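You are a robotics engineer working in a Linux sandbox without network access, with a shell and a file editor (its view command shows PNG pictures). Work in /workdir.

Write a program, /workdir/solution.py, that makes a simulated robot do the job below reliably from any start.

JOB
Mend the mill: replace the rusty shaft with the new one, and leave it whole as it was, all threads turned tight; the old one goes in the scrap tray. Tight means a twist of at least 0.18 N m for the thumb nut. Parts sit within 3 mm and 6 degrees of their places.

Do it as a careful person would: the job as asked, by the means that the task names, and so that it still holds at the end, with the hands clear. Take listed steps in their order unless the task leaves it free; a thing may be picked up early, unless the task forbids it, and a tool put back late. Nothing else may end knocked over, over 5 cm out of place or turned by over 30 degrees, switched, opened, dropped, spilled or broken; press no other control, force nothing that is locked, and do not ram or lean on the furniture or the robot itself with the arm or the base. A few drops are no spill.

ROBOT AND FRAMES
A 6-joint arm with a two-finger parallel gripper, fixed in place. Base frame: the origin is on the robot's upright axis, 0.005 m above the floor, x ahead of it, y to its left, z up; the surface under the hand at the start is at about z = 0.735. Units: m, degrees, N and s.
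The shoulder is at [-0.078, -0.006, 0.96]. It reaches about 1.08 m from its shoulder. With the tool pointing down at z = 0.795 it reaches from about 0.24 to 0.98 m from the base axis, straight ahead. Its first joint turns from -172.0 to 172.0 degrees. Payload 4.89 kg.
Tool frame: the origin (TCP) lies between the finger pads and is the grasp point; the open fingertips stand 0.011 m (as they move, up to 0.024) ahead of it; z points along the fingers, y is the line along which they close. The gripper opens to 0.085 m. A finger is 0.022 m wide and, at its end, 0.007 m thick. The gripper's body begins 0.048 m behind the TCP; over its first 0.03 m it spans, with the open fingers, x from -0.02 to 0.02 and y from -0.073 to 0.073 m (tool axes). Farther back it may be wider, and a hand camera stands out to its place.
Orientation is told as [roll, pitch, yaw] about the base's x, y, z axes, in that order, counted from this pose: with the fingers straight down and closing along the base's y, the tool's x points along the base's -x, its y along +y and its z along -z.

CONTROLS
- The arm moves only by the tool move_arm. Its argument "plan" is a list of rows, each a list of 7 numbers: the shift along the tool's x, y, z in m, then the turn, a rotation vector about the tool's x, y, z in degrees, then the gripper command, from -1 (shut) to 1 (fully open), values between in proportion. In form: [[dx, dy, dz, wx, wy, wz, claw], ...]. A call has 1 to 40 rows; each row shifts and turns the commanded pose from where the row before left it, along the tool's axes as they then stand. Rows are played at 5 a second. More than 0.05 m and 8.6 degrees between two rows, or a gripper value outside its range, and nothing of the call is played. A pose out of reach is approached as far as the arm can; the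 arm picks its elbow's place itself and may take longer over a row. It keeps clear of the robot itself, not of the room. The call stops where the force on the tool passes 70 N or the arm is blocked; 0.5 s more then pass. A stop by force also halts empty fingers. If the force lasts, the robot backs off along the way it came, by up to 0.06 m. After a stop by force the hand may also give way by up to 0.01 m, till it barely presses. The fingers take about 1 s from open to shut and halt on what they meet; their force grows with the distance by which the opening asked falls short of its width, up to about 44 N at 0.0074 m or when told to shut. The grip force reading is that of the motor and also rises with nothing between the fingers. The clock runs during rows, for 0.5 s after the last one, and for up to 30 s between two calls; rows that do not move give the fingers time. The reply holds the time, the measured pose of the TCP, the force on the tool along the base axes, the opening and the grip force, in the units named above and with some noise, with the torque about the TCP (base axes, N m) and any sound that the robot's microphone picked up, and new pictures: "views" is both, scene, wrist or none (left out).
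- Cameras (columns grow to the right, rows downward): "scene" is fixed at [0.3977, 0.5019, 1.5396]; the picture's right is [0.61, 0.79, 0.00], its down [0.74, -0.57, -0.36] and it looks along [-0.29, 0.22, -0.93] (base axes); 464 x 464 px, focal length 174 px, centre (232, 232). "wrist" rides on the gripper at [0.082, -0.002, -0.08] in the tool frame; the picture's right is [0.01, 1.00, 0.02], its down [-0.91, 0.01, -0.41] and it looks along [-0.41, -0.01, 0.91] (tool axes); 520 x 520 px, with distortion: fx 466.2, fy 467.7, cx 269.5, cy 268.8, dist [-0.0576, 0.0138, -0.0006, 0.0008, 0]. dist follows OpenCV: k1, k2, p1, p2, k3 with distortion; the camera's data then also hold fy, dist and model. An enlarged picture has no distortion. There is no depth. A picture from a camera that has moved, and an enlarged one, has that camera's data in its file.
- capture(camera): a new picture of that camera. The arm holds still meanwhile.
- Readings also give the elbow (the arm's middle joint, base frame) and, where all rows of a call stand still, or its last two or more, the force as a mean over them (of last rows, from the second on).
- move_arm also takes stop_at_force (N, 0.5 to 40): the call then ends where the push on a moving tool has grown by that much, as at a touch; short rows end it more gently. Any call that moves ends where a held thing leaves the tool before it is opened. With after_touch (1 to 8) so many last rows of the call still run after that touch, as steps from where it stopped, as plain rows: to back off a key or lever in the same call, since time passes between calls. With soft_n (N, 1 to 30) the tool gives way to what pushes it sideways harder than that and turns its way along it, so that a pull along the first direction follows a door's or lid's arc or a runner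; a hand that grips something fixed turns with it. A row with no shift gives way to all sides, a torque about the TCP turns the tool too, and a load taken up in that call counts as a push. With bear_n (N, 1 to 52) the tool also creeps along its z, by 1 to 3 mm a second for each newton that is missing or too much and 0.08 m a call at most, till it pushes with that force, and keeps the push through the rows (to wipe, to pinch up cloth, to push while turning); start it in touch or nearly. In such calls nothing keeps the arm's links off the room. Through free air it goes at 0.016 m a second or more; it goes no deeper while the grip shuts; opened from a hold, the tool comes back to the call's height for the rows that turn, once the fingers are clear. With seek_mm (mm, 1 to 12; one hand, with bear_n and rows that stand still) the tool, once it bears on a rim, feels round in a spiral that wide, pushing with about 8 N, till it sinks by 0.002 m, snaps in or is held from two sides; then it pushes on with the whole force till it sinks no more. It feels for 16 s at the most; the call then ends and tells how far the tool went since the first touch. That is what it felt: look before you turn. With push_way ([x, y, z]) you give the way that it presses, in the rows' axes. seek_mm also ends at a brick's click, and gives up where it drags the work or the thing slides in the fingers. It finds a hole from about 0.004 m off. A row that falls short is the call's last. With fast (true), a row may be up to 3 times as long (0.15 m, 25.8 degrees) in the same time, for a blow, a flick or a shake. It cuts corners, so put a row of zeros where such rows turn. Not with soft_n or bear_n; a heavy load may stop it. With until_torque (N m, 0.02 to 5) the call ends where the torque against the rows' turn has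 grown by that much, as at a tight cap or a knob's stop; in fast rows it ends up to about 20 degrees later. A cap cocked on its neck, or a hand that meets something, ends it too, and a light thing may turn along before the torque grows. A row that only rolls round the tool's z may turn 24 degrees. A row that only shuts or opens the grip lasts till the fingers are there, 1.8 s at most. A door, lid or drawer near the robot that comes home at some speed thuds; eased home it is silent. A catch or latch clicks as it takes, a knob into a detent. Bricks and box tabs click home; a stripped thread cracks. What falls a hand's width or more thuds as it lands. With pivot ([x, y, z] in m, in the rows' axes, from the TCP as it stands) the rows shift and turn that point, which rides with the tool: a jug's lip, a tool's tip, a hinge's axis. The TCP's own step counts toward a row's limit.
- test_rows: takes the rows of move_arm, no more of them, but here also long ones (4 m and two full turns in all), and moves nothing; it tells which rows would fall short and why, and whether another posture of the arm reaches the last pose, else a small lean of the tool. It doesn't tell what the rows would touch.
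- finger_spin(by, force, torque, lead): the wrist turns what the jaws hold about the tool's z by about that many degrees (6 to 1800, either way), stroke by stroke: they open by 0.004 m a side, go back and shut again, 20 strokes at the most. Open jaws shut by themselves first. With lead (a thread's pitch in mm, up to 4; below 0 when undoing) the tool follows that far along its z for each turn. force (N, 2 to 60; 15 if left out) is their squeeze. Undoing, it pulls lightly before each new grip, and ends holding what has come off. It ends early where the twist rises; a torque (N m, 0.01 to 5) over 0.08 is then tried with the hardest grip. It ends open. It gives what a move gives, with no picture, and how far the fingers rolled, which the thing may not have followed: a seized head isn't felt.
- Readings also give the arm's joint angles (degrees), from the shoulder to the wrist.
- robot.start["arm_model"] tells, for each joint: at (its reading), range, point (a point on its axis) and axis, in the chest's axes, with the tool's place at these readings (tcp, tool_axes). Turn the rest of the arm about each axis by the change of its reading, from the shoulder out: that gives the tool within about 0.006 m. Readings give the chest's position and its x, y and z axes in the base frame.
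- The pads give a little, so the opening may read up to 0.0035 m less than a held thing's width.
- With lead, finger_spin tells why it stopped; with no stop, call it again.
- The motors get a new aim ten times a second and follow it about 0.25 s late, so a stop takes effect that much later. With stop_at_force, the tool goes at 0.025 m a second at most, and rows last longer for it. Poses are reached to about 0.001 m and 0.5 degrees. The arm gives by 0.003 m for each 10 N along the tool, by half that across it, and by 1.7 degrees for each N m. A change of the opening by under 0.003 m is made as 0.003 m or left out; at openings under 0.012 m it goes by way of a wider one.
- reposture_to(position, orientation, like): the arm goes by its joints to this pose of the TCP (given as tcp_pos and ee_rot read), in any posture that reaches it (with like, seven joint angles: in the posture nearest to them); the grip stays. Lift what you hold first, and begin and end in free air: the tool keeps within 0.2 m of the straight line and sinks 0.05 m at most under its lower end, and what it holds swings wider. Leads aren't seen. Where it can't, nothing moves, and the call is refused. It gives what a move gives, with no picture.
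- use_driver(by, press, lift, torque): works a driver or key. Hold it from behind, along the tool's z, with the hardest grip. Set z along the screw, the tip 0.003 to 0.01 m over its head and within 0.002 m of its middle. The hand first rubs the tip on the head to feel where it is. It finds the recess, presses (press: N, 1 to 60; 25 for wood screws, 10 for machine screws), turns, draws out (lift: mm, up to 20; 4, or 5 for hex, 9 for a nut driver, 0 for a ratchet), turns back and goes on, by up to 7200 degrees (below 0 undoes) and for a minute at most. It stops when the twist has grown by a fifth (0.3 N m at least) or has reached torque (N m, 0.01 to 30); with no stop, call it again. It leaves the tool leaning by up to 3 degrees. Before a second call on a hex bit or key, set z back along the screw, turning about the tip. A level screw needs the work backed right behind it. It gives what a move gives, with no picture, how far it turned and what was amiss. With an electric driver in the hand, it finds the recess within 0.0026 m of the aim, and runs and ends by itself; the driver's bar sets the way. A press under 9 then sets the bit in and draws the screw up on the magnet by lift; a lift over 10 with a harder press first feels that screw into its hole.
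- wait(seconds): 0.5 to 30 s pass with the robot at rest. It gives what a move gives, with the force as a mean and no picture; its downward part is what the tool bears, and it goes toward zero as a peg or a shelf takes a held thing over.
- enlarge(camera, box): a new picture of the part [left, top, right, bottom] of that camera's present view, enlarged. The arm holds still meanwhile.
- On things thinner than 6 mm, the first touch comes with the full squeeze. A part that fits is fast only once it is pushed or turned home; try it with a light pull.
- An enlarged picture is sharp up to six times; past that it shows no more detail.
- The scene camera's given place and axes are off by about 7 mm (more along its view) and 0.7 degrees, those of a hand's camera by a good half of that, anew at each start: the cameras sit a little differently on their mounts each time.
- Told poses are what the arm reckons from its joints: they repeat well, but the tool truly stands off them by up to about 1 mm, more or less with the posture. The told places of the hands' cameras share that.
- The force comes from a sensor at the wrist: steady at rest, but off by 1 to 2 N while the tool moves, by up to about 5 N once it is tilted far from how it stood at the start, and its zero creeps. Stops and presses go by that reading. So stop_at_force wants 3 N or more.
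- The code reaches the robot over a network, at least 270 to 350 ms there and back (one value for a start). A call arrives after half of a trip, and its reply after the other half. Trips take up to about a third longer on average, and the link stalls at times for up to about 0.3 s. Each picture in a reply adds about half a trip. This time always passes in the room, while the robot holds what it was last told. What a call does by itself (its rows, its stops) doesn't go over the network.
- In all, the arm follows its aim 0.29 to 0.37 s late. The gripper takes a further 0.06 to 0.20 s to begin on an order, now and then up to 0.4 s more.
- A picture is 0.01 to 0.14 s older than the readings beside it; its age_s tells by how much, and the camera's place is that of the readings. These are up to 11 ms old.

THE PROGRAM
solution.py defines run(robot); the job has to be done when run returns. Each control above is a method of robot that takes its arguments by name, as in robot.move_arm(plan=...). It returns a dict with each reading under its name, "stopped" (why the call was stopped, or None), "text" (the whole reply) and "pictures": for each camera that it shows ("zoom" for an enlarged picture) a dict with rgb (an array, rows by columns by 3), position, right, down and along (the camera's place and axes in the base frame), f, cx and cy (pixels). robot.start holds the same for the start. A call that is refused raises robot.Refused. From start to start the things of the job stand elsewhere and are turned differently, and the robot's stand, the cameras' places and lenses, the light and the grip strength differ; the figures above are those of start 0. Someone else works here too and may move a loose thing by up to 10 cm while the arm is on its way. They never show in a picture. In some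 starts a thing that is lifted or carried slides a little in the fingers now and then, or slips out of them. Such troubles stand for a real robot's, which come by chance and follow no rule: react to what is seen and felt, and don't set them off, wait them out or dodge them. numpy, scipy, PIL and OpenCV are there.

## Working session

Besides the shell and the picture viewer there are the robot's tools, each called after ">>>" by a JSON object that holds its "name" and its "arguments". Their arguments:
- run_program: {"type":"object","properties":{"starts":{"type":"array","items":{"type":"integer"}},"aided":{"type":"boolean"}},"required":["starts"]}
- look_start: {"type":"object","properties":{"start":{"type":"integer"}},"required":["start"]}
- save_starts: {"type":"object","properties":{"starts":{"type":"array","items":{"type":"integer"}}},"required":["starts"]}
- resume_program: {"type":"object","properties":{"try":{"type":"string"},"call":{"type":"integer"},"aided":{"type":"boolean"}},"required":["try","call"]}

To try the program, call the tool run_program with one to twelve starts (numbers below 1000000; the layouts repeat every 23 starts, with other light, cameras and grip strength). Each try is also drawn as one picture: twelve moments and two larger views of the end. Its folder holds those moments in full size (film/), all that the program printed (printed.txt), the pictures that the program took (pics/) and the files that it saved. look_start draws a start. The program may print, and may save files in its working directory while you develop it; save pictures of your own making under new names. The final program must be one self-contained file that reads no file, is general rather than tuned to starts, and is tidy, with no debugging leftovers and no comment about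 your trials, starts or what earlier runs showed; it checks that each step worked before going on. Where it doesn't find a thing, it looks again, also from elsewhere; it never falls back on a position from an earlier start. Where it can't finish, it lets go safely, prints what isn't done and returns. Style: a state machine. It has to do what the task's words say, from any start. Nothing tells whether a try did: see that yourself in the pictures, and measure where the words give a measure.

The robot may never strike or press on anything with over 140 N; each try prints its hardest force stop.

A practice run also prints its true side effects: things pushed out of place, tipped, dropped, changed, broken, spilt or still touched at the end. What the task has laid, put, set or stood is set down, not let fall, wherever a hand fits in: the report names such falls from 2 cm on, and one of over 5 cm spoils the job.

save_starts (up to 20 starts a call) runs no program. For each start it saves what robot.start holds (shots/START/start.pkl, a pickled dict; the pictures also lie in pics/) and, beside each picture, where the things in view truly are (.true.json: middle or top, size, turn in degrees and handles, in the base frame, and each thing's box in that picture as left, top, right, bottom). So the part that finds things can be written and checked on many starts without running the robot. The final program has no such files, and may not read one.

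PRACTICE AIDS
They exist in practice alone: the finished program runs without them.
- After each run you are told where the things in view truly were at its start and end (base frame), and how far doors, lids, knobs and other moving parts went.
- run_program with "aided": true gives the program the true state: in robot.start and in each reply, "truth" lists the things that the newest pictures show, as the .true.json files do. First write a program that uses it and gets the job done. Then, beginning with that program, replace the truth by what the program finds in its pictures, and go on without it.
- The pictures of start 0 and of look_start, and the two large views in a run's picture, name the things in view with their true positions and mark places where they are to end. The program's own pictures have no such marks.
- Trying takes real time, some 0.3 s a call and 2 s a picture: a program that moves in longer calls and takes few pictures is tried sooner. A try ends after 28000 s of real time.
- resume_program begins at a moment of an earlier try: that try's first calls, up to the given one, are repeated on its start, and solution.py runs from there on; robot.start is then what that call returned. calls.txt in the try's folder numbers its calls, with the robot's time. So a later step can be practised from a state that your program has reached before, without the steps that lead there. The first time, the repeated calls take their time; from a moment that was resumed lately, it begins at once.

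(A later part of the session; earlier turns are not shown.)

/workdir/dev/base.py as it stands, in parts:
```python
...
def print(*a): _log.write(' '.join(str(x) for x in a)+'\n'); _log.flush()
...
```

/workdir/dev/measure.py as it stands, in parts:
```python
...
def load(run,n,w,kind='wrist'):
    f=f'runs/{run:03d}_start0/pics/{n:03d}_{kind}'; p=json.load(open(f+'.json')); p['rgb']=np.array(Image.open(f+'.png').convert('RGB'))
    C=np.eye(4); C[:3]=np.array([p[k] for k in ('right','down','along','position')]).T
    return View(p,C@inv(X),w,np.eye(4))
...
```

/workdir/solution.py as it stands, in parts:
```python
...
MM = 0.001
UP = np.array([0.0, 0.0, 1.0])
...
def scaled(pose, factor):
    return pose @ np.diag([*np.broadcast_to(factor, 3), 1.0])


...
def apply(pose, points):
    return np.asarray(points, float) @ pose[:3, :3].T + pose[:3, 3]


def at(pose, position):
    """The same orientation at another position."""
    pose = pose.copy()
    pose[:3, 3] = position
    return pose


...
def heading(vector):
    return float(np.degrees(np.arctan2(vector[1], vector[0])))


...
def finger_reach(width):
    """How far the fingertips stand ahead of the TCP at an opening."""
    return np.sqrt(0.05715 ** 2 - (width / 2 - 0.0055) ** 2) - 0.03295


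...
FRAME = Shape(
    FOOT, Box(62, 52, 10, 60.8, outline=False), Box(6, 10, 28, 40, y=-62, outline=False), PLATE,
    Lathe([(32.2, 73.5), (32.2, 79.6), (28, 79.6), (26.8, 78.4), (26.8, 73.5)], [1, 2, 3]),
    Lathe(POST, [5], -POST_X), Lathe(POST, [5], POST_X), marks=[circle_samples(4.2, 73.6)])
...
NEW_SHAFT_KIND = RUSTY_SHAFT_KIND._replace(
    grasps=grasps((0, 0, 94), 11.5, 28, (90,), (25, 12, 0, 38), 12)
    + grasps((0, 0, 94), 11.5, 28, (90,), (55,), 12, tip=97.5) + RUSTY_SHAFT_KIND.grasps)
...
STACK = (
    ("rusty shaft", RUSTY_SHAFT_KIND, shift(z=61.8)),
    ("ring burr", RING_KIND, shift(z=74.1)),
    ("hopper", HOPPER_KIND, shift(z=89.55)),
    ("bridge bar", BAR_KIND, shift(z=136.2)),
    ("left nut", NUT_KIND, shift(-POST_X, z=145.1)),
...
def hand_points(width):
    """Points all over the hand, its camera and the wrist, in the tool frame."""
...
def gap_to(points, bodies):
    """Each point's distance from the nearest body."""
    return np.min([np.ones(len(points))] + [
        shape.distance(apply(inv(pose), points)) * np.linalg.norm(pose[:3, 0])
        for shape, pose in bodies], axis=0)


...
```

View /workdir/runs/029_start94/film.png

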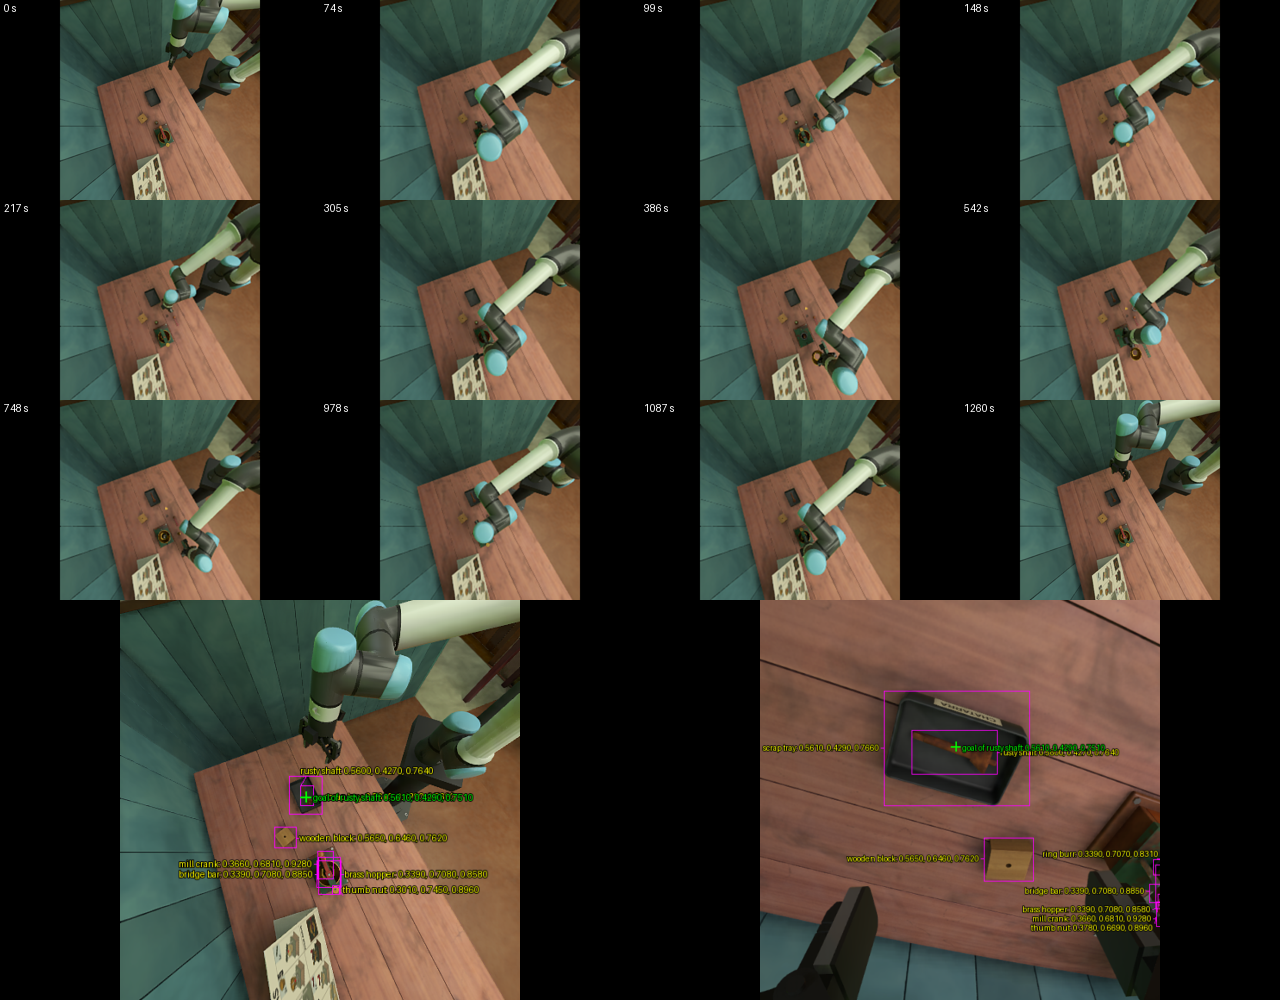

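```bash
cd /workdir && ls runs/029_start94/pics | grep png | tr '\n' ' '; cat runs/029_start94/pics/$(ls runs/029_start94/pics | grep json | sed -n 50p); cat dev/m.py; awk '{printf "%s:%s ", $1, $2}' runs/029_start94/calls.txt | cut -c1200-4000
```

```text
000_scene.png 000_wrist.png 001_wrist.png 002_wrist.png 004_wrist.png 006_wrist.png 007_wrist.png 009_wrist.png 010_wrist.png 012_wrist.png 013_wrist.png 015_wrist.png 016_wrist.png 021_wrist.png 023_wrist.png 025_wrist.png 026_wrist.png 031_wrist.png 032_wrist.png 036_wrist.png 039_wrist.png 040_wrist.png 042_wrist.png 046_wrist.png 047_wrist.png 074_wrist.png 076_wrist.png 077_wrist.png 078_wrist.png 082_wrist.png 083_wrist.png 114_wrist.png 116_wrist.png 117_wrist.png 118_wrist.png 122_wrist.png 123_wrist.png 127_wrist.png 129_wrist.png 130_wrist.png 131_wrist.png 135_wrist.png 136_wrist.png 139_wrist.png 141_wrist.png 142_wrist.png 144_wrist.png 147_wrist.png 148_wrist.png 152_wrist.png 154_wrist.png 155_wrist.png 156_wrist.png 157_wrist.png 161_wrist.png 162_wrist.png 163_wrist.png 164_wrist.png 168_wrist.png 170_wrist.png 171_wrist.png 172_wrist.png 175_wrist.png 176_wrist.png 178_wrist.png 179_wrist.png 180_wrist.png 181_wrist.png 186_wrist.png 188_wrist.png 189_wrist.png 190_wrist.png 197_wrist.png 198_wrist.png 199_wrist.png 200_wrist.png 201_wrist.png 202_wrist.png 204_wrist.png 205_wrist.png 206_wrist.png 207_wrist.png 208_wrist.png 211_wrist.png 214_wrist.png 215_wrist.png 216_wrist.png 218_wrist.png 219_wrist.png 222_wrist.png 223_wrist.png 225_wrist.png 226_wrist.png 229_wrist.png 231_wrist.png 232_wrist.png 233_wrist.png 236_wrist.png 238_wrist.png 239_wrist.png 240_wrist.png 243_wrist.png 245_wrist.png 246_wrist.png 247_wrist.png 251_wrist.png 252_wrist.png 253_wrist.png 254_wrist.png 255_zoom.png 256_wrist.png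 257_zoom.png 258_wrist.png 261_wrist.png 264_wrist.png 265_wrist.png 266_wrist.png 271_wrist.png 272_wrist.png 273_wrist.png 274_wrist.png 278_wrist.png 280_wrist.png 281_wrist.png 282_wrist.png 304_wrist.png 306_wrist.png 307_wrist.png 311_wrist.png 313_wrist.png 314_wrist.png 315_wrist.png 337_wrist.png 338_zoom.png 339_wrist.png 340_zoom.png 375_wrist.png 376_wrist.png 377_wrist.png 378_zoom.png 379_wrist.png 380_zoom.png 381_wrist.png 384_wrist.png 386_wrist.png 387_wrist.png 389_wrist.png 392_wrist.png 393_wrist.png 394_wrist.png 395_wrist.png 396_zoom.png 397_wrist.png 398_zoom.png 399_wrist.png 402_wrist.png 404_wrist.png 405_wrist.png 406_wrist.png 411_wrist.png 415_wrist.png 416_wrist.png 417_wrist.png 418_wrist.png 419_wrist.png {"position": [0.251, 0.6194, 0.8702], "right": [-0.6509, 0.7581, 0.0375], "down": [0.4043, 0.3045, 0.8625], "along": [0.6425, 0.5766, -0.5046], "f": 406.6, "cx": 254.2, "cy": 265.2, "fy": 407.3, "dist": [-0.0666, 0.0137, -0.0016, 0.0009, 0], "model": "radial", "age_s": 0.042}import sys
from PIL import Image, ImageDraw
# usage: m.py out cols size [r] files...
out=sys.argv[1]; cols=int(sys.argv[2]); sz=int(sys.argv[3]); fs=sys.argv[4:]
rot=False
if fs[0]=='r': rot=True; fs=fs[1:]
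W=Image.new('RGB',(cols*sz,((len(fs)+cols-1)//cols)*sz))
for i,f in enumerate(fs):
    im=Image.open(f).convert('RGB')
    if rot: im=im.rotate(180)
    k=sz/max(im.size); im=im.resize((int(im.size[0]*k),int(im.size[1]*k)),Image.LANCZOS)
    ImageDraw.Draw(im).text((3,3),f.replace('runs/','').replace('/pics','')[-32:],fill=(255,255,0))
    W.paste(im,((i%cols)*sz,(i//cols)*sz))
W.save(out)
 134:462.0 135:463.4 136:470.3 137:472.6 138:475.6 139:477.7 140:480.9 141:486.7 142:490.6 143:497.6 144:501.6 145:507.0 146:508.8 147:510.3 148:513.9 149:516.1 150:517.8 151:519.2 152:523.7 153:527.2 154:529.0 155:531.1 156:541.7 157:543.0 158:544.6 159:547.8 160:552.9 161:556.8 162:562.9 163:567.3 164:571.2 165:575.7 166:580.1 167:584.7 168:588.6 169:595.3 170:597.0 171:600.0 172:602.1 173:603.9 174:605.3 175:611.4 176:614.6 177:617.1 178:622.0 179:624.6 180:627.7 181:629.9 182:633.1 183:637.5 184:641.5 185:647.3 186:649.0 187:652.0 188:654.0 189:655.7 190:657.0 191:661.7 192:665.2 193:667.1 194:670.5 195:673.6 196:677.9 197:681.8 198:689.2 199:691.0 200:694.0 201:696.0 202:697.9 203:699.3 204:703.9 205:707.3 206:709.3 207:712.3 208:715.1 209:720.9 210:724.9 211:730.1 212:730.6 213:734.8 214:735.2 215:741.0 216:742.7 217:745.8 218:747.7 219:749.4 220:750.8 221:755.9 222:758.1 223:760.0 224:762.6 225:764.1 226:769.1 227:772.0 228:777.8 229:781.8 230:788.1 231:789.8 232:792.8 233:795.0 234:796.7 235:798.1 236:802.6 237:804.8 238:806.7 239:809.6 240:812.0 241:813.6 242:816.7 243:819.1 244:824.1 245:827.9 246:833.7 247:839.1 248:844.5 249:848.3 250:853.7 251:857.5 252:863.1 253:866.9 254:868.6 255:871.0 256:872.2 257:875.6 258:880.4 259:884.4 260:890.6 261:892.4 262:893.9 263:896.9 264:898.8 265:900.5 266:902.0 267:906.9 268:909.1 269:911.0 270:914.0 271:916.1 272:919.3 273:921.7 274:926.9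 275:932.2 276:937.8 277:941.6 278:947.0 279:950.8 280:956.6 281:960.4 282:965.9 283:969.7 284:971.3 285:973.7 286:974.8 287:978.0 288:982.0 289:982.5 290:985.4 291:985.9 292:991.0 293:992.8 294:996.3 295:998.5 296:1001.0 297:1004.2 298:1005.9 299:1009.1 300:1011.3 301:1013.9 302:1017.1 303:1018.8 304:1022.2 305:1023.7 306:1026.1 307:1029.3 308:1030.9 309:1032.8 310:1046.9 311:1048.8 312:1052.0 313:1053.8 314:1067.0 315:1068.7 316:1071.9 317:1073.7 318:1086.6 319:1088.4 320:1091.5 321:1093.3 322:1106.8 323:1108.6 324:1112.6 325:1116.5 326:1120.8 327:1121.2 328:1125.3 329:1125.8 330:1132.3 331:1134.0 332:1137.0 333:1139.2 334:1141.0 335:1142.3 336:1146.8 337:1149.0 338:1150.9 339:1156.4 340:1159.6 341:1164.3 342:1168.2 343:1174.9 344:1175.3 345:1179.5 346:1180.0 347:1188.4 348:1190.1 349:1193.7 350:1195.9 351:1197.7 352:1199.0 353:1203.7 354:1206.0 355:1207.9 356:1211.4 357:1213.8 358:1216.9 359:1224.9 360:1227.9 361:1229.9 362:1236.1 363:1239.7 364:1243.2 365:1250.4 366:1254.3 367:1259.6 
```

```bash
cd /workdir && P=runs/029_start94/pics; python3 dev/m.py /tmp/m.png 5 330 r $(for n in 186 188 189 190 197 198 199 200 201 202 204 205 206 207 208 211 214 215 216 218; do echo $P/${n}_wrist.png; done)
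```

```text
(no output)
```

View /tmp/m.png

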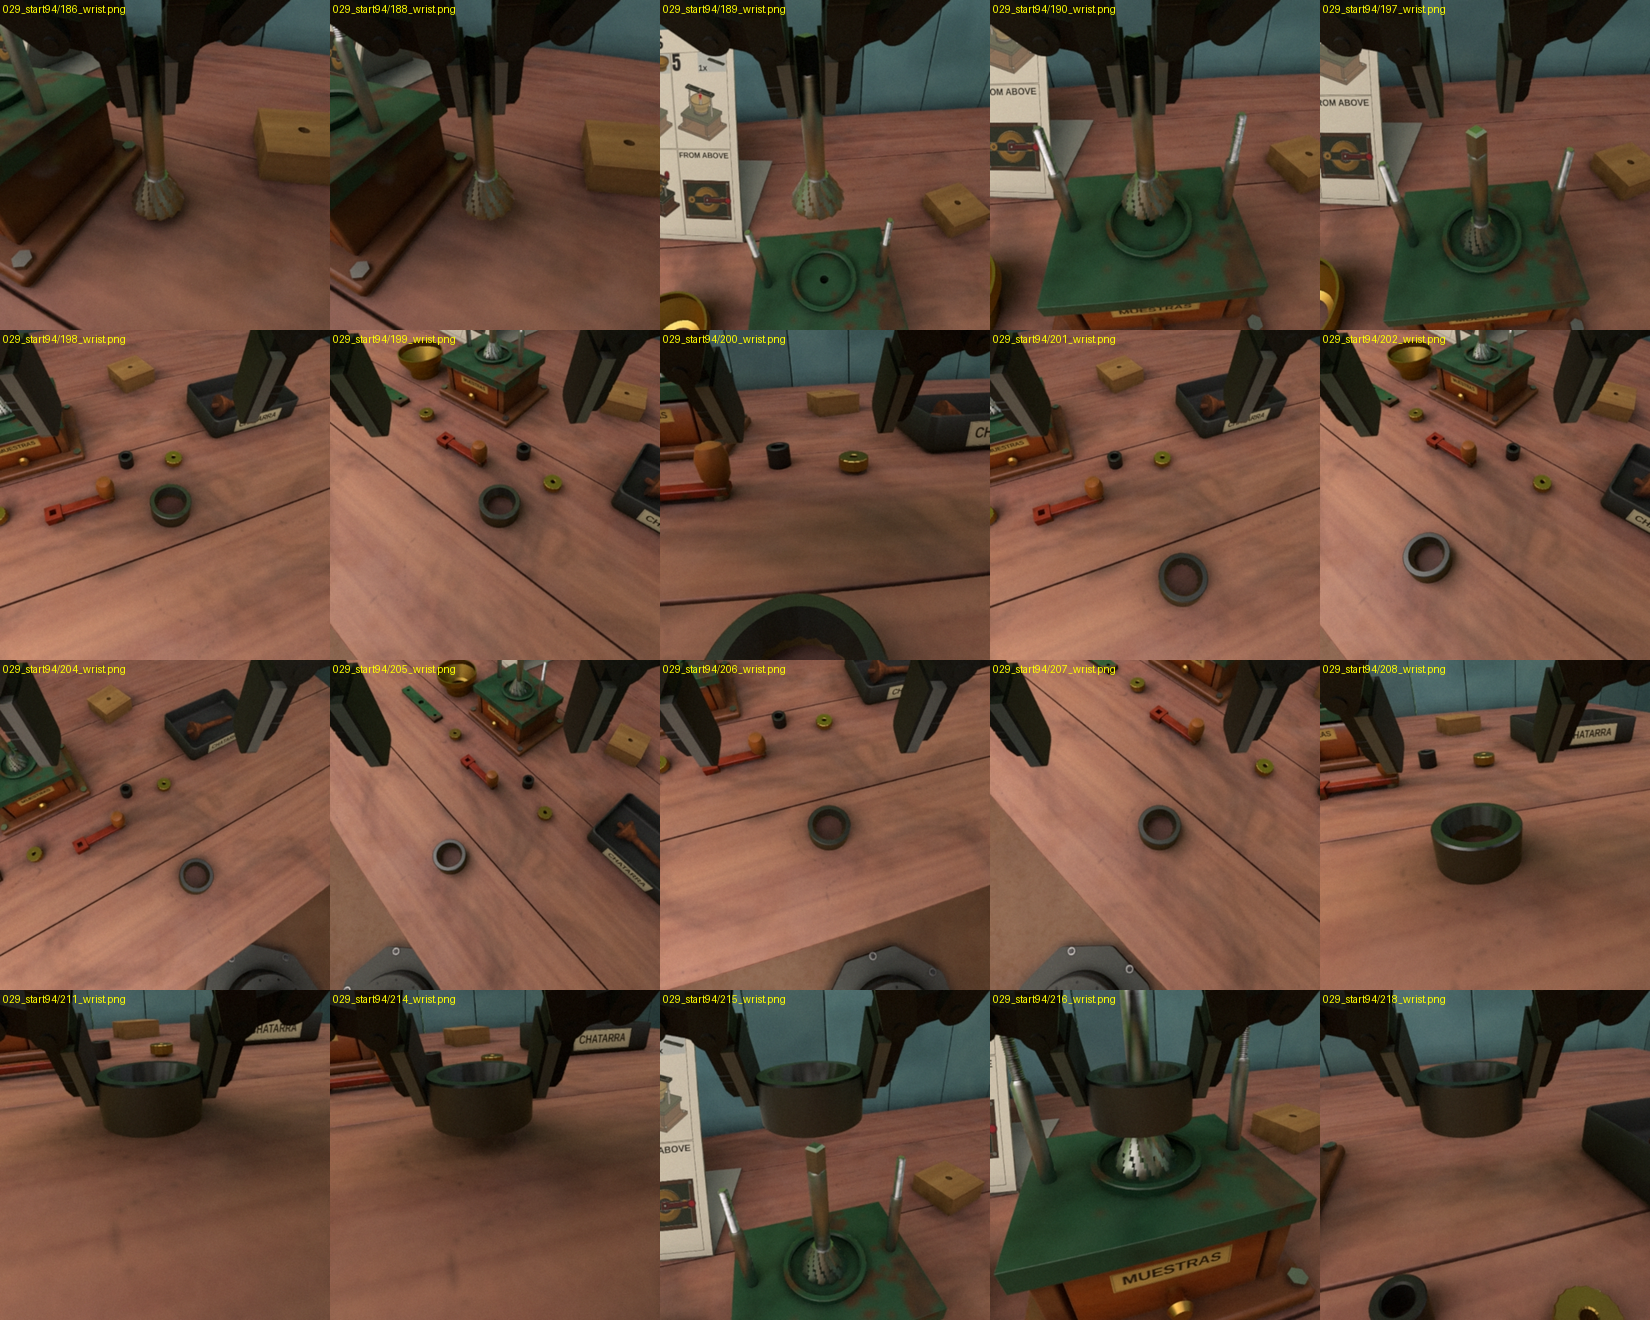

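```bash
cd /workdir && cat > /tmp/t.py <<'EOF'
import json, sys; sys.dont_write_bytecode=True
exec(open('/workdir/solution.py').read())
for n in (215,216,232,233):
    d=json.load(open('runs/029_start94/pics/%d_wrist.json'%n)); print(n, d['position'], heading(d['along']), heading(d['right']))
# clearance of each mill hold from the frame and the parts under it
size=MM
for i,(name,kind,seat) in enumerate(STACK+(("new",NEW_SHAFT_KIND,STACK[0][2]),)):
    below=[(FRAME,scaled(np.eye(4),size))]+[(k.shape,scaled(at(s,s[:3,3]*size),size)) for _,k,s in STACK[:i if i<8 else 0]]
    for h in kind.grasps:
        tool=at(seat,seat[:3,3]*size)@h.tool(size)
        out=[]
        for w in (h.width,h.gap):
            P=apply(tool,hand_points(w*MM))
            # densify
            tip,inner=finger_reach(w*MM),w*MM/2
            Q=[]
            prof=np.array([(0,.011,.007),(.012,.011,.013),(.028,.011,.018),(.046,.014,.031)])
            for b in np.linspace(0,.046,24):
                half,th=np.interp(b,prof[:,0],prof[:,1]),np.interp(b,prof[:,0],prof[:,2])
                Q+=[(x,s*y,tip-b) for x in np.linspace(-half,half,7) for y in np.linspace(inner,inner+th,10) for s in (1,-1)]
            P=np.vstack([P,apply(tool,Q)])
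            out.append(round(gap_to(np.vstack([P+r*MM*UP for r in range(0,80,2)]),below).min()*1000,1))
        print(name,h.yaw,h.lean,h.point,out)
EOF
python3 /tmp/t.py
```

```text
215 [0.2384, 0.6368, 0.9903] 31.799251272474045 120.61175847115858
216 [0.2385, 0.6366, 0.8984] 31.765394182594545 120.57832945249514
232 [0.2534, 0.6189, 0.991] 42.44531282262395 131.12065268190912
233 [0.2531, 0.619, 0.8952] 42.421696012573506 131.10070137720075
rusty shaft 90 60 (0, 0, 60) [np.float64(28.8), np.float64(22.8)]
rusty shaft 90 52 (0, 0, 60) [np.float64(25.8), np.float64(20.5)]
rusty shaft 70 60 (0, 0, 60) [np.float64(13.8), np.float64(7.8)]
rusty shaft 70 52 (0, 0, 60) [np.float64(11.8), np.float64(4.5)]
rusty shaft 110 60 (0, 0, 60) [np.float64(13.8), np.float64(7.8)]
rusty shaft 110 52 (0, 0, 60) [np.float64(11.8), np.float64(4.5)]
ring burr 90 35 (0, 0, 21) [np.float64(2.6), np.float64(1.7)]
ring burr 80 35 (0, 0, 21) [np.float64(0.0), np.float64(0.0)]
ring burr 100 35 (0, 0, 21) [np.float64(0.0), np.float64(0.0)]
hopper 0 0 (0, -42.4, 38.2) [np.float64(4.3), np.float64(0.7)]
hopper 180 0 (0, -42.4, 38.2) [np.float64(4.3), np.float64(0.7)]
bridge bar 0 0 (0, 0, 1.8) [np.float64(1.6), np.float64(2.9)]
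bridge bar 180 0 (0, 0, 1.8) [np.float64(1.6), np.float64(2.9)]
left nut 90 0 (0, 0, 3.8) [np.float64(4.2), np.float64(5.1)]
left nut 70 0 (0, 0, 3.8) [np.float64(4.2), np.float64(5.1)]
left nut 110 0 (0, 0, 3.8) [np.float64(4.2), np.float64(5.1)]
right nut 90 0 (0, 0, 3.8) [np.float64(4.2), np.float64(5.1)]
right nut 70 0 (0, 0, 3.8) [np.float64(4.2), np.float64(5.1)]
right nut 110 0 (0, 0, 3.8) [np.float64(4.2), np.float64(5.1)]
collar 90 0 (0, 0, 5) [np.float64(4.7), np.float64(6.4)]
collar 70 0 (0, 0, 5) [np.float64(4.7), np.float64(6.4)]
collar 110 0 (0, 0, 5) [np.float64(4.7), np.float64(6.4)]
crank 0 0 (0, 0, 2.8) [np.float64(3.4), np.float64(8.8)]
crank 180 0 (0, 0, 2.8) [np.float64(3.4), np.float64(8.8)]
new 90 25 (0, 0, 94) [np.float64(28.5), np.float64(21.8)]
new 90 12 (0, 0, 94) [np.float64(28.3), np.float64(21.6)]
new 90 0 (0, 0, 94) [np.float64(28.3), np.float64(21.6)]
new 90 38 (0, 0, 94) [np.float64(28.7), np.float64(21.9)]
new 90 55 (0, 0, 94) [np.float64(29.1), np.float64(22.2)]
new 90 60 (0, 0, 60) [np.float64(28.8), np.float64(22.8)]
new 90 52 (0, 0, 60) [np.float64(25.8), np.float64(20.5)]
new 70 60 (0, 0, 60) [np.float64(13.8), np.float64(7.8)]
new 70 52 (0, 0, 60) [np.float64(11.8), np.float64(4.5)]
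new 110 60 (0, 0, 60) [np.float64(13.8), np.float64(7.8)]
new 110 52 (0, 0, 60) [np.float64(11.8), np.float64(4.5)]
```

```bash
cd /workdir && P=runs/029_start94/pics; python3 dev/m.py /tmp/m.png 2 800 r $P/216_wrist.png $P/233_wrist.png; grep -h "plan .*51.8, 66" runs/02[3-8]_*/log.txt | awk '{print $6,$7,$8,$9}' | sort | uniq -c
```

```text
      1 51.8, 66, 0, 90,
      3 51.8, 66, 100, 35,
      5 51.8, 66, 80, 35,
    106 51.8, 66, 90, 35,
```

View /tmp/m.png

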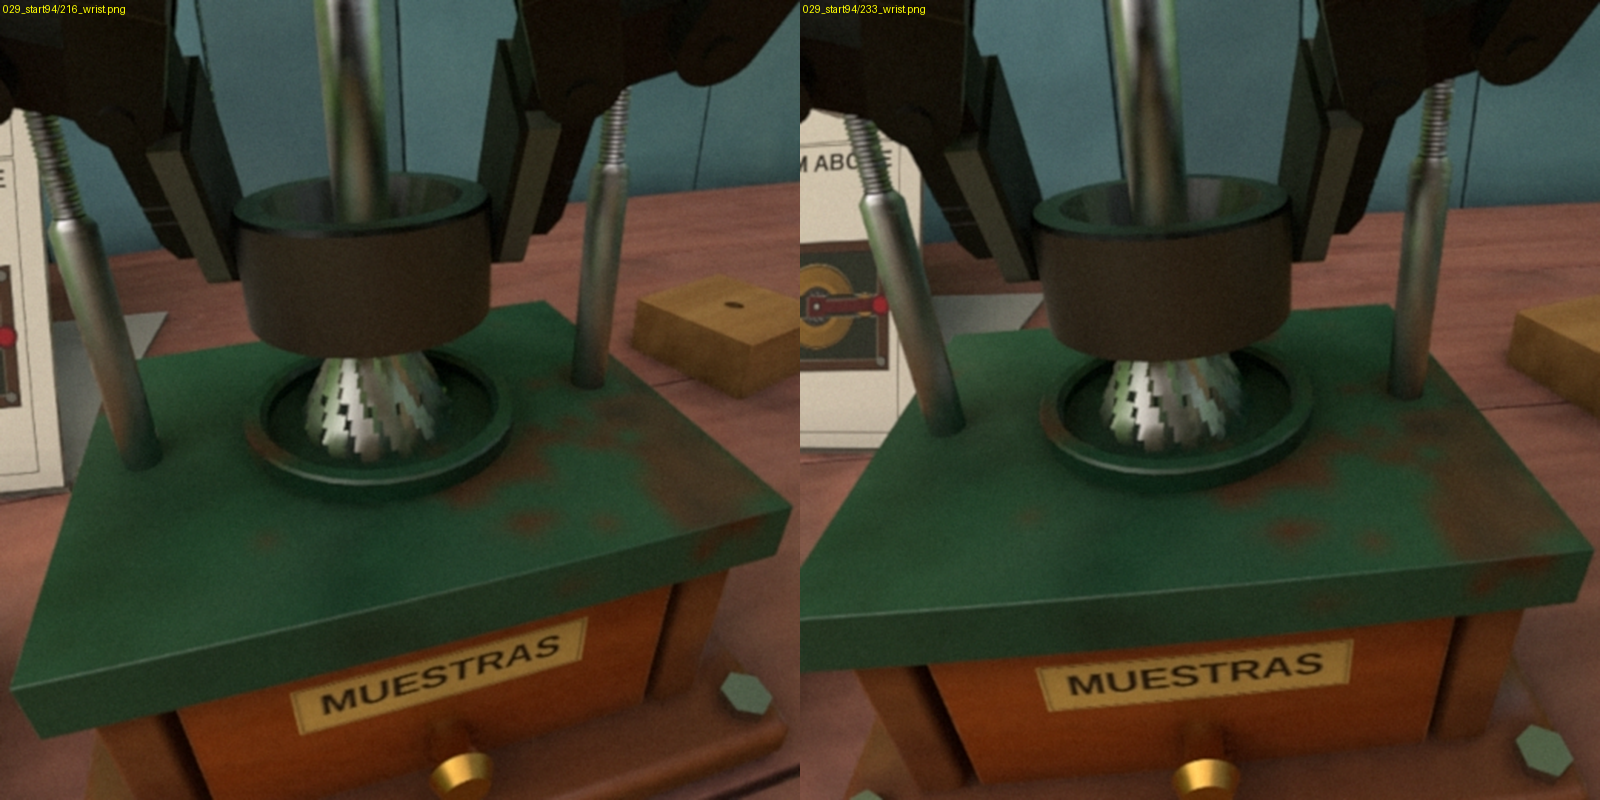

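```bash
cd /workdir && ls runs/029_start103/pics | grep png | sed 's/_wrist.png//' | tr '\n' ' '; P=runs/029_start103/pics; python3 dev/m.py /tmp/m.png 8 210 r $(ls $P/*_wrist.png | sed -n '40,110p')
```

```text
000_scene.png 000 001 002 004 006 007 009 010 012 013 015 016 021 023 025 026 031 032 036 039 040 042 046 047 074 076 077 078 082 083 108 110 111 113 116 117 121 123 124 125 129 130 134 136 137 138 142 143 146 148 150 151 154 155 157 158 161 164 165 166 169 170 172 173 174 175 179 181 182 183 187 189 190 191 194 196 197 199 203 204 205 206 211 212 213 214 215 217 218 221 223 224 225 230 231 232 233 234_zoom.png 235 236_zoom.png 237 241 243 244 245 250 251 252 254 257 259 260 261 283 284 285 288 290 291 292 314 315_zoom.png 316 317_zoom.png 358 359 360 361_zoom.png 362 363_zoom.png 364 367 370 371 372 375 376 377 378 379_zoom.png 380 381_zoom.png 382 385 387 388 390 394 398 399 400 401 402 
```

View /tmp/m.png

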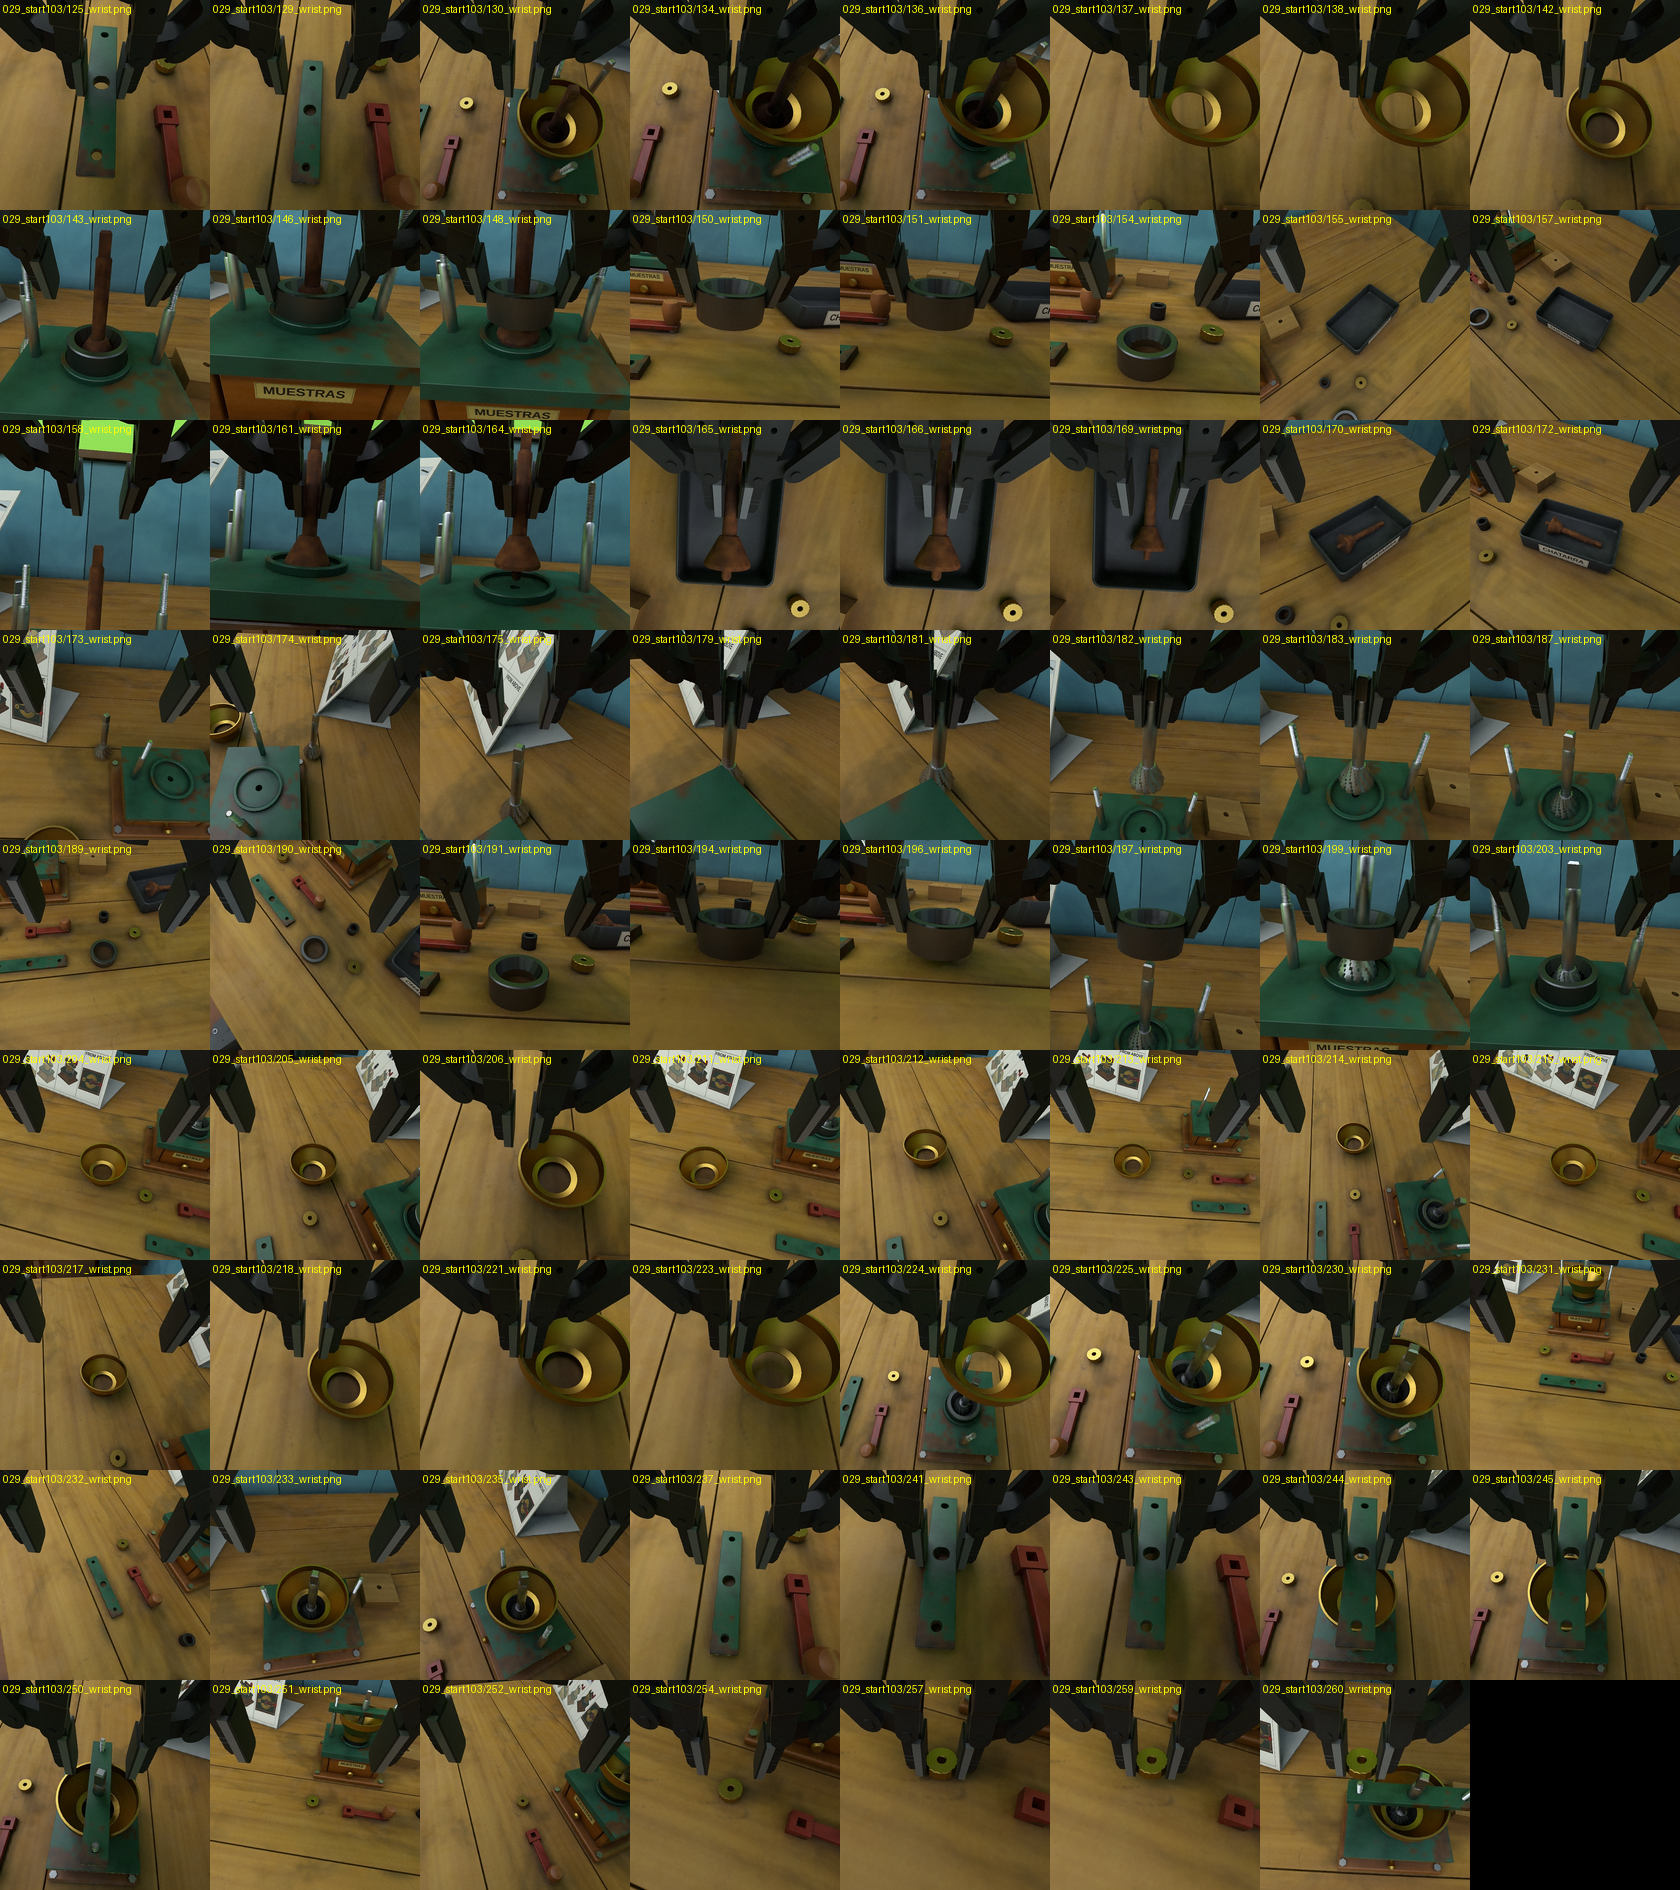

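```bash
cd /workdir && P=runs/029_start93/pics; ls $P/*_wrist.png | wc -l; python3 dev/m.py /tmp/m.png 12 150 r $(ls $P/*_wrist.png | sed -n '66,221p')
```

```text
250
```

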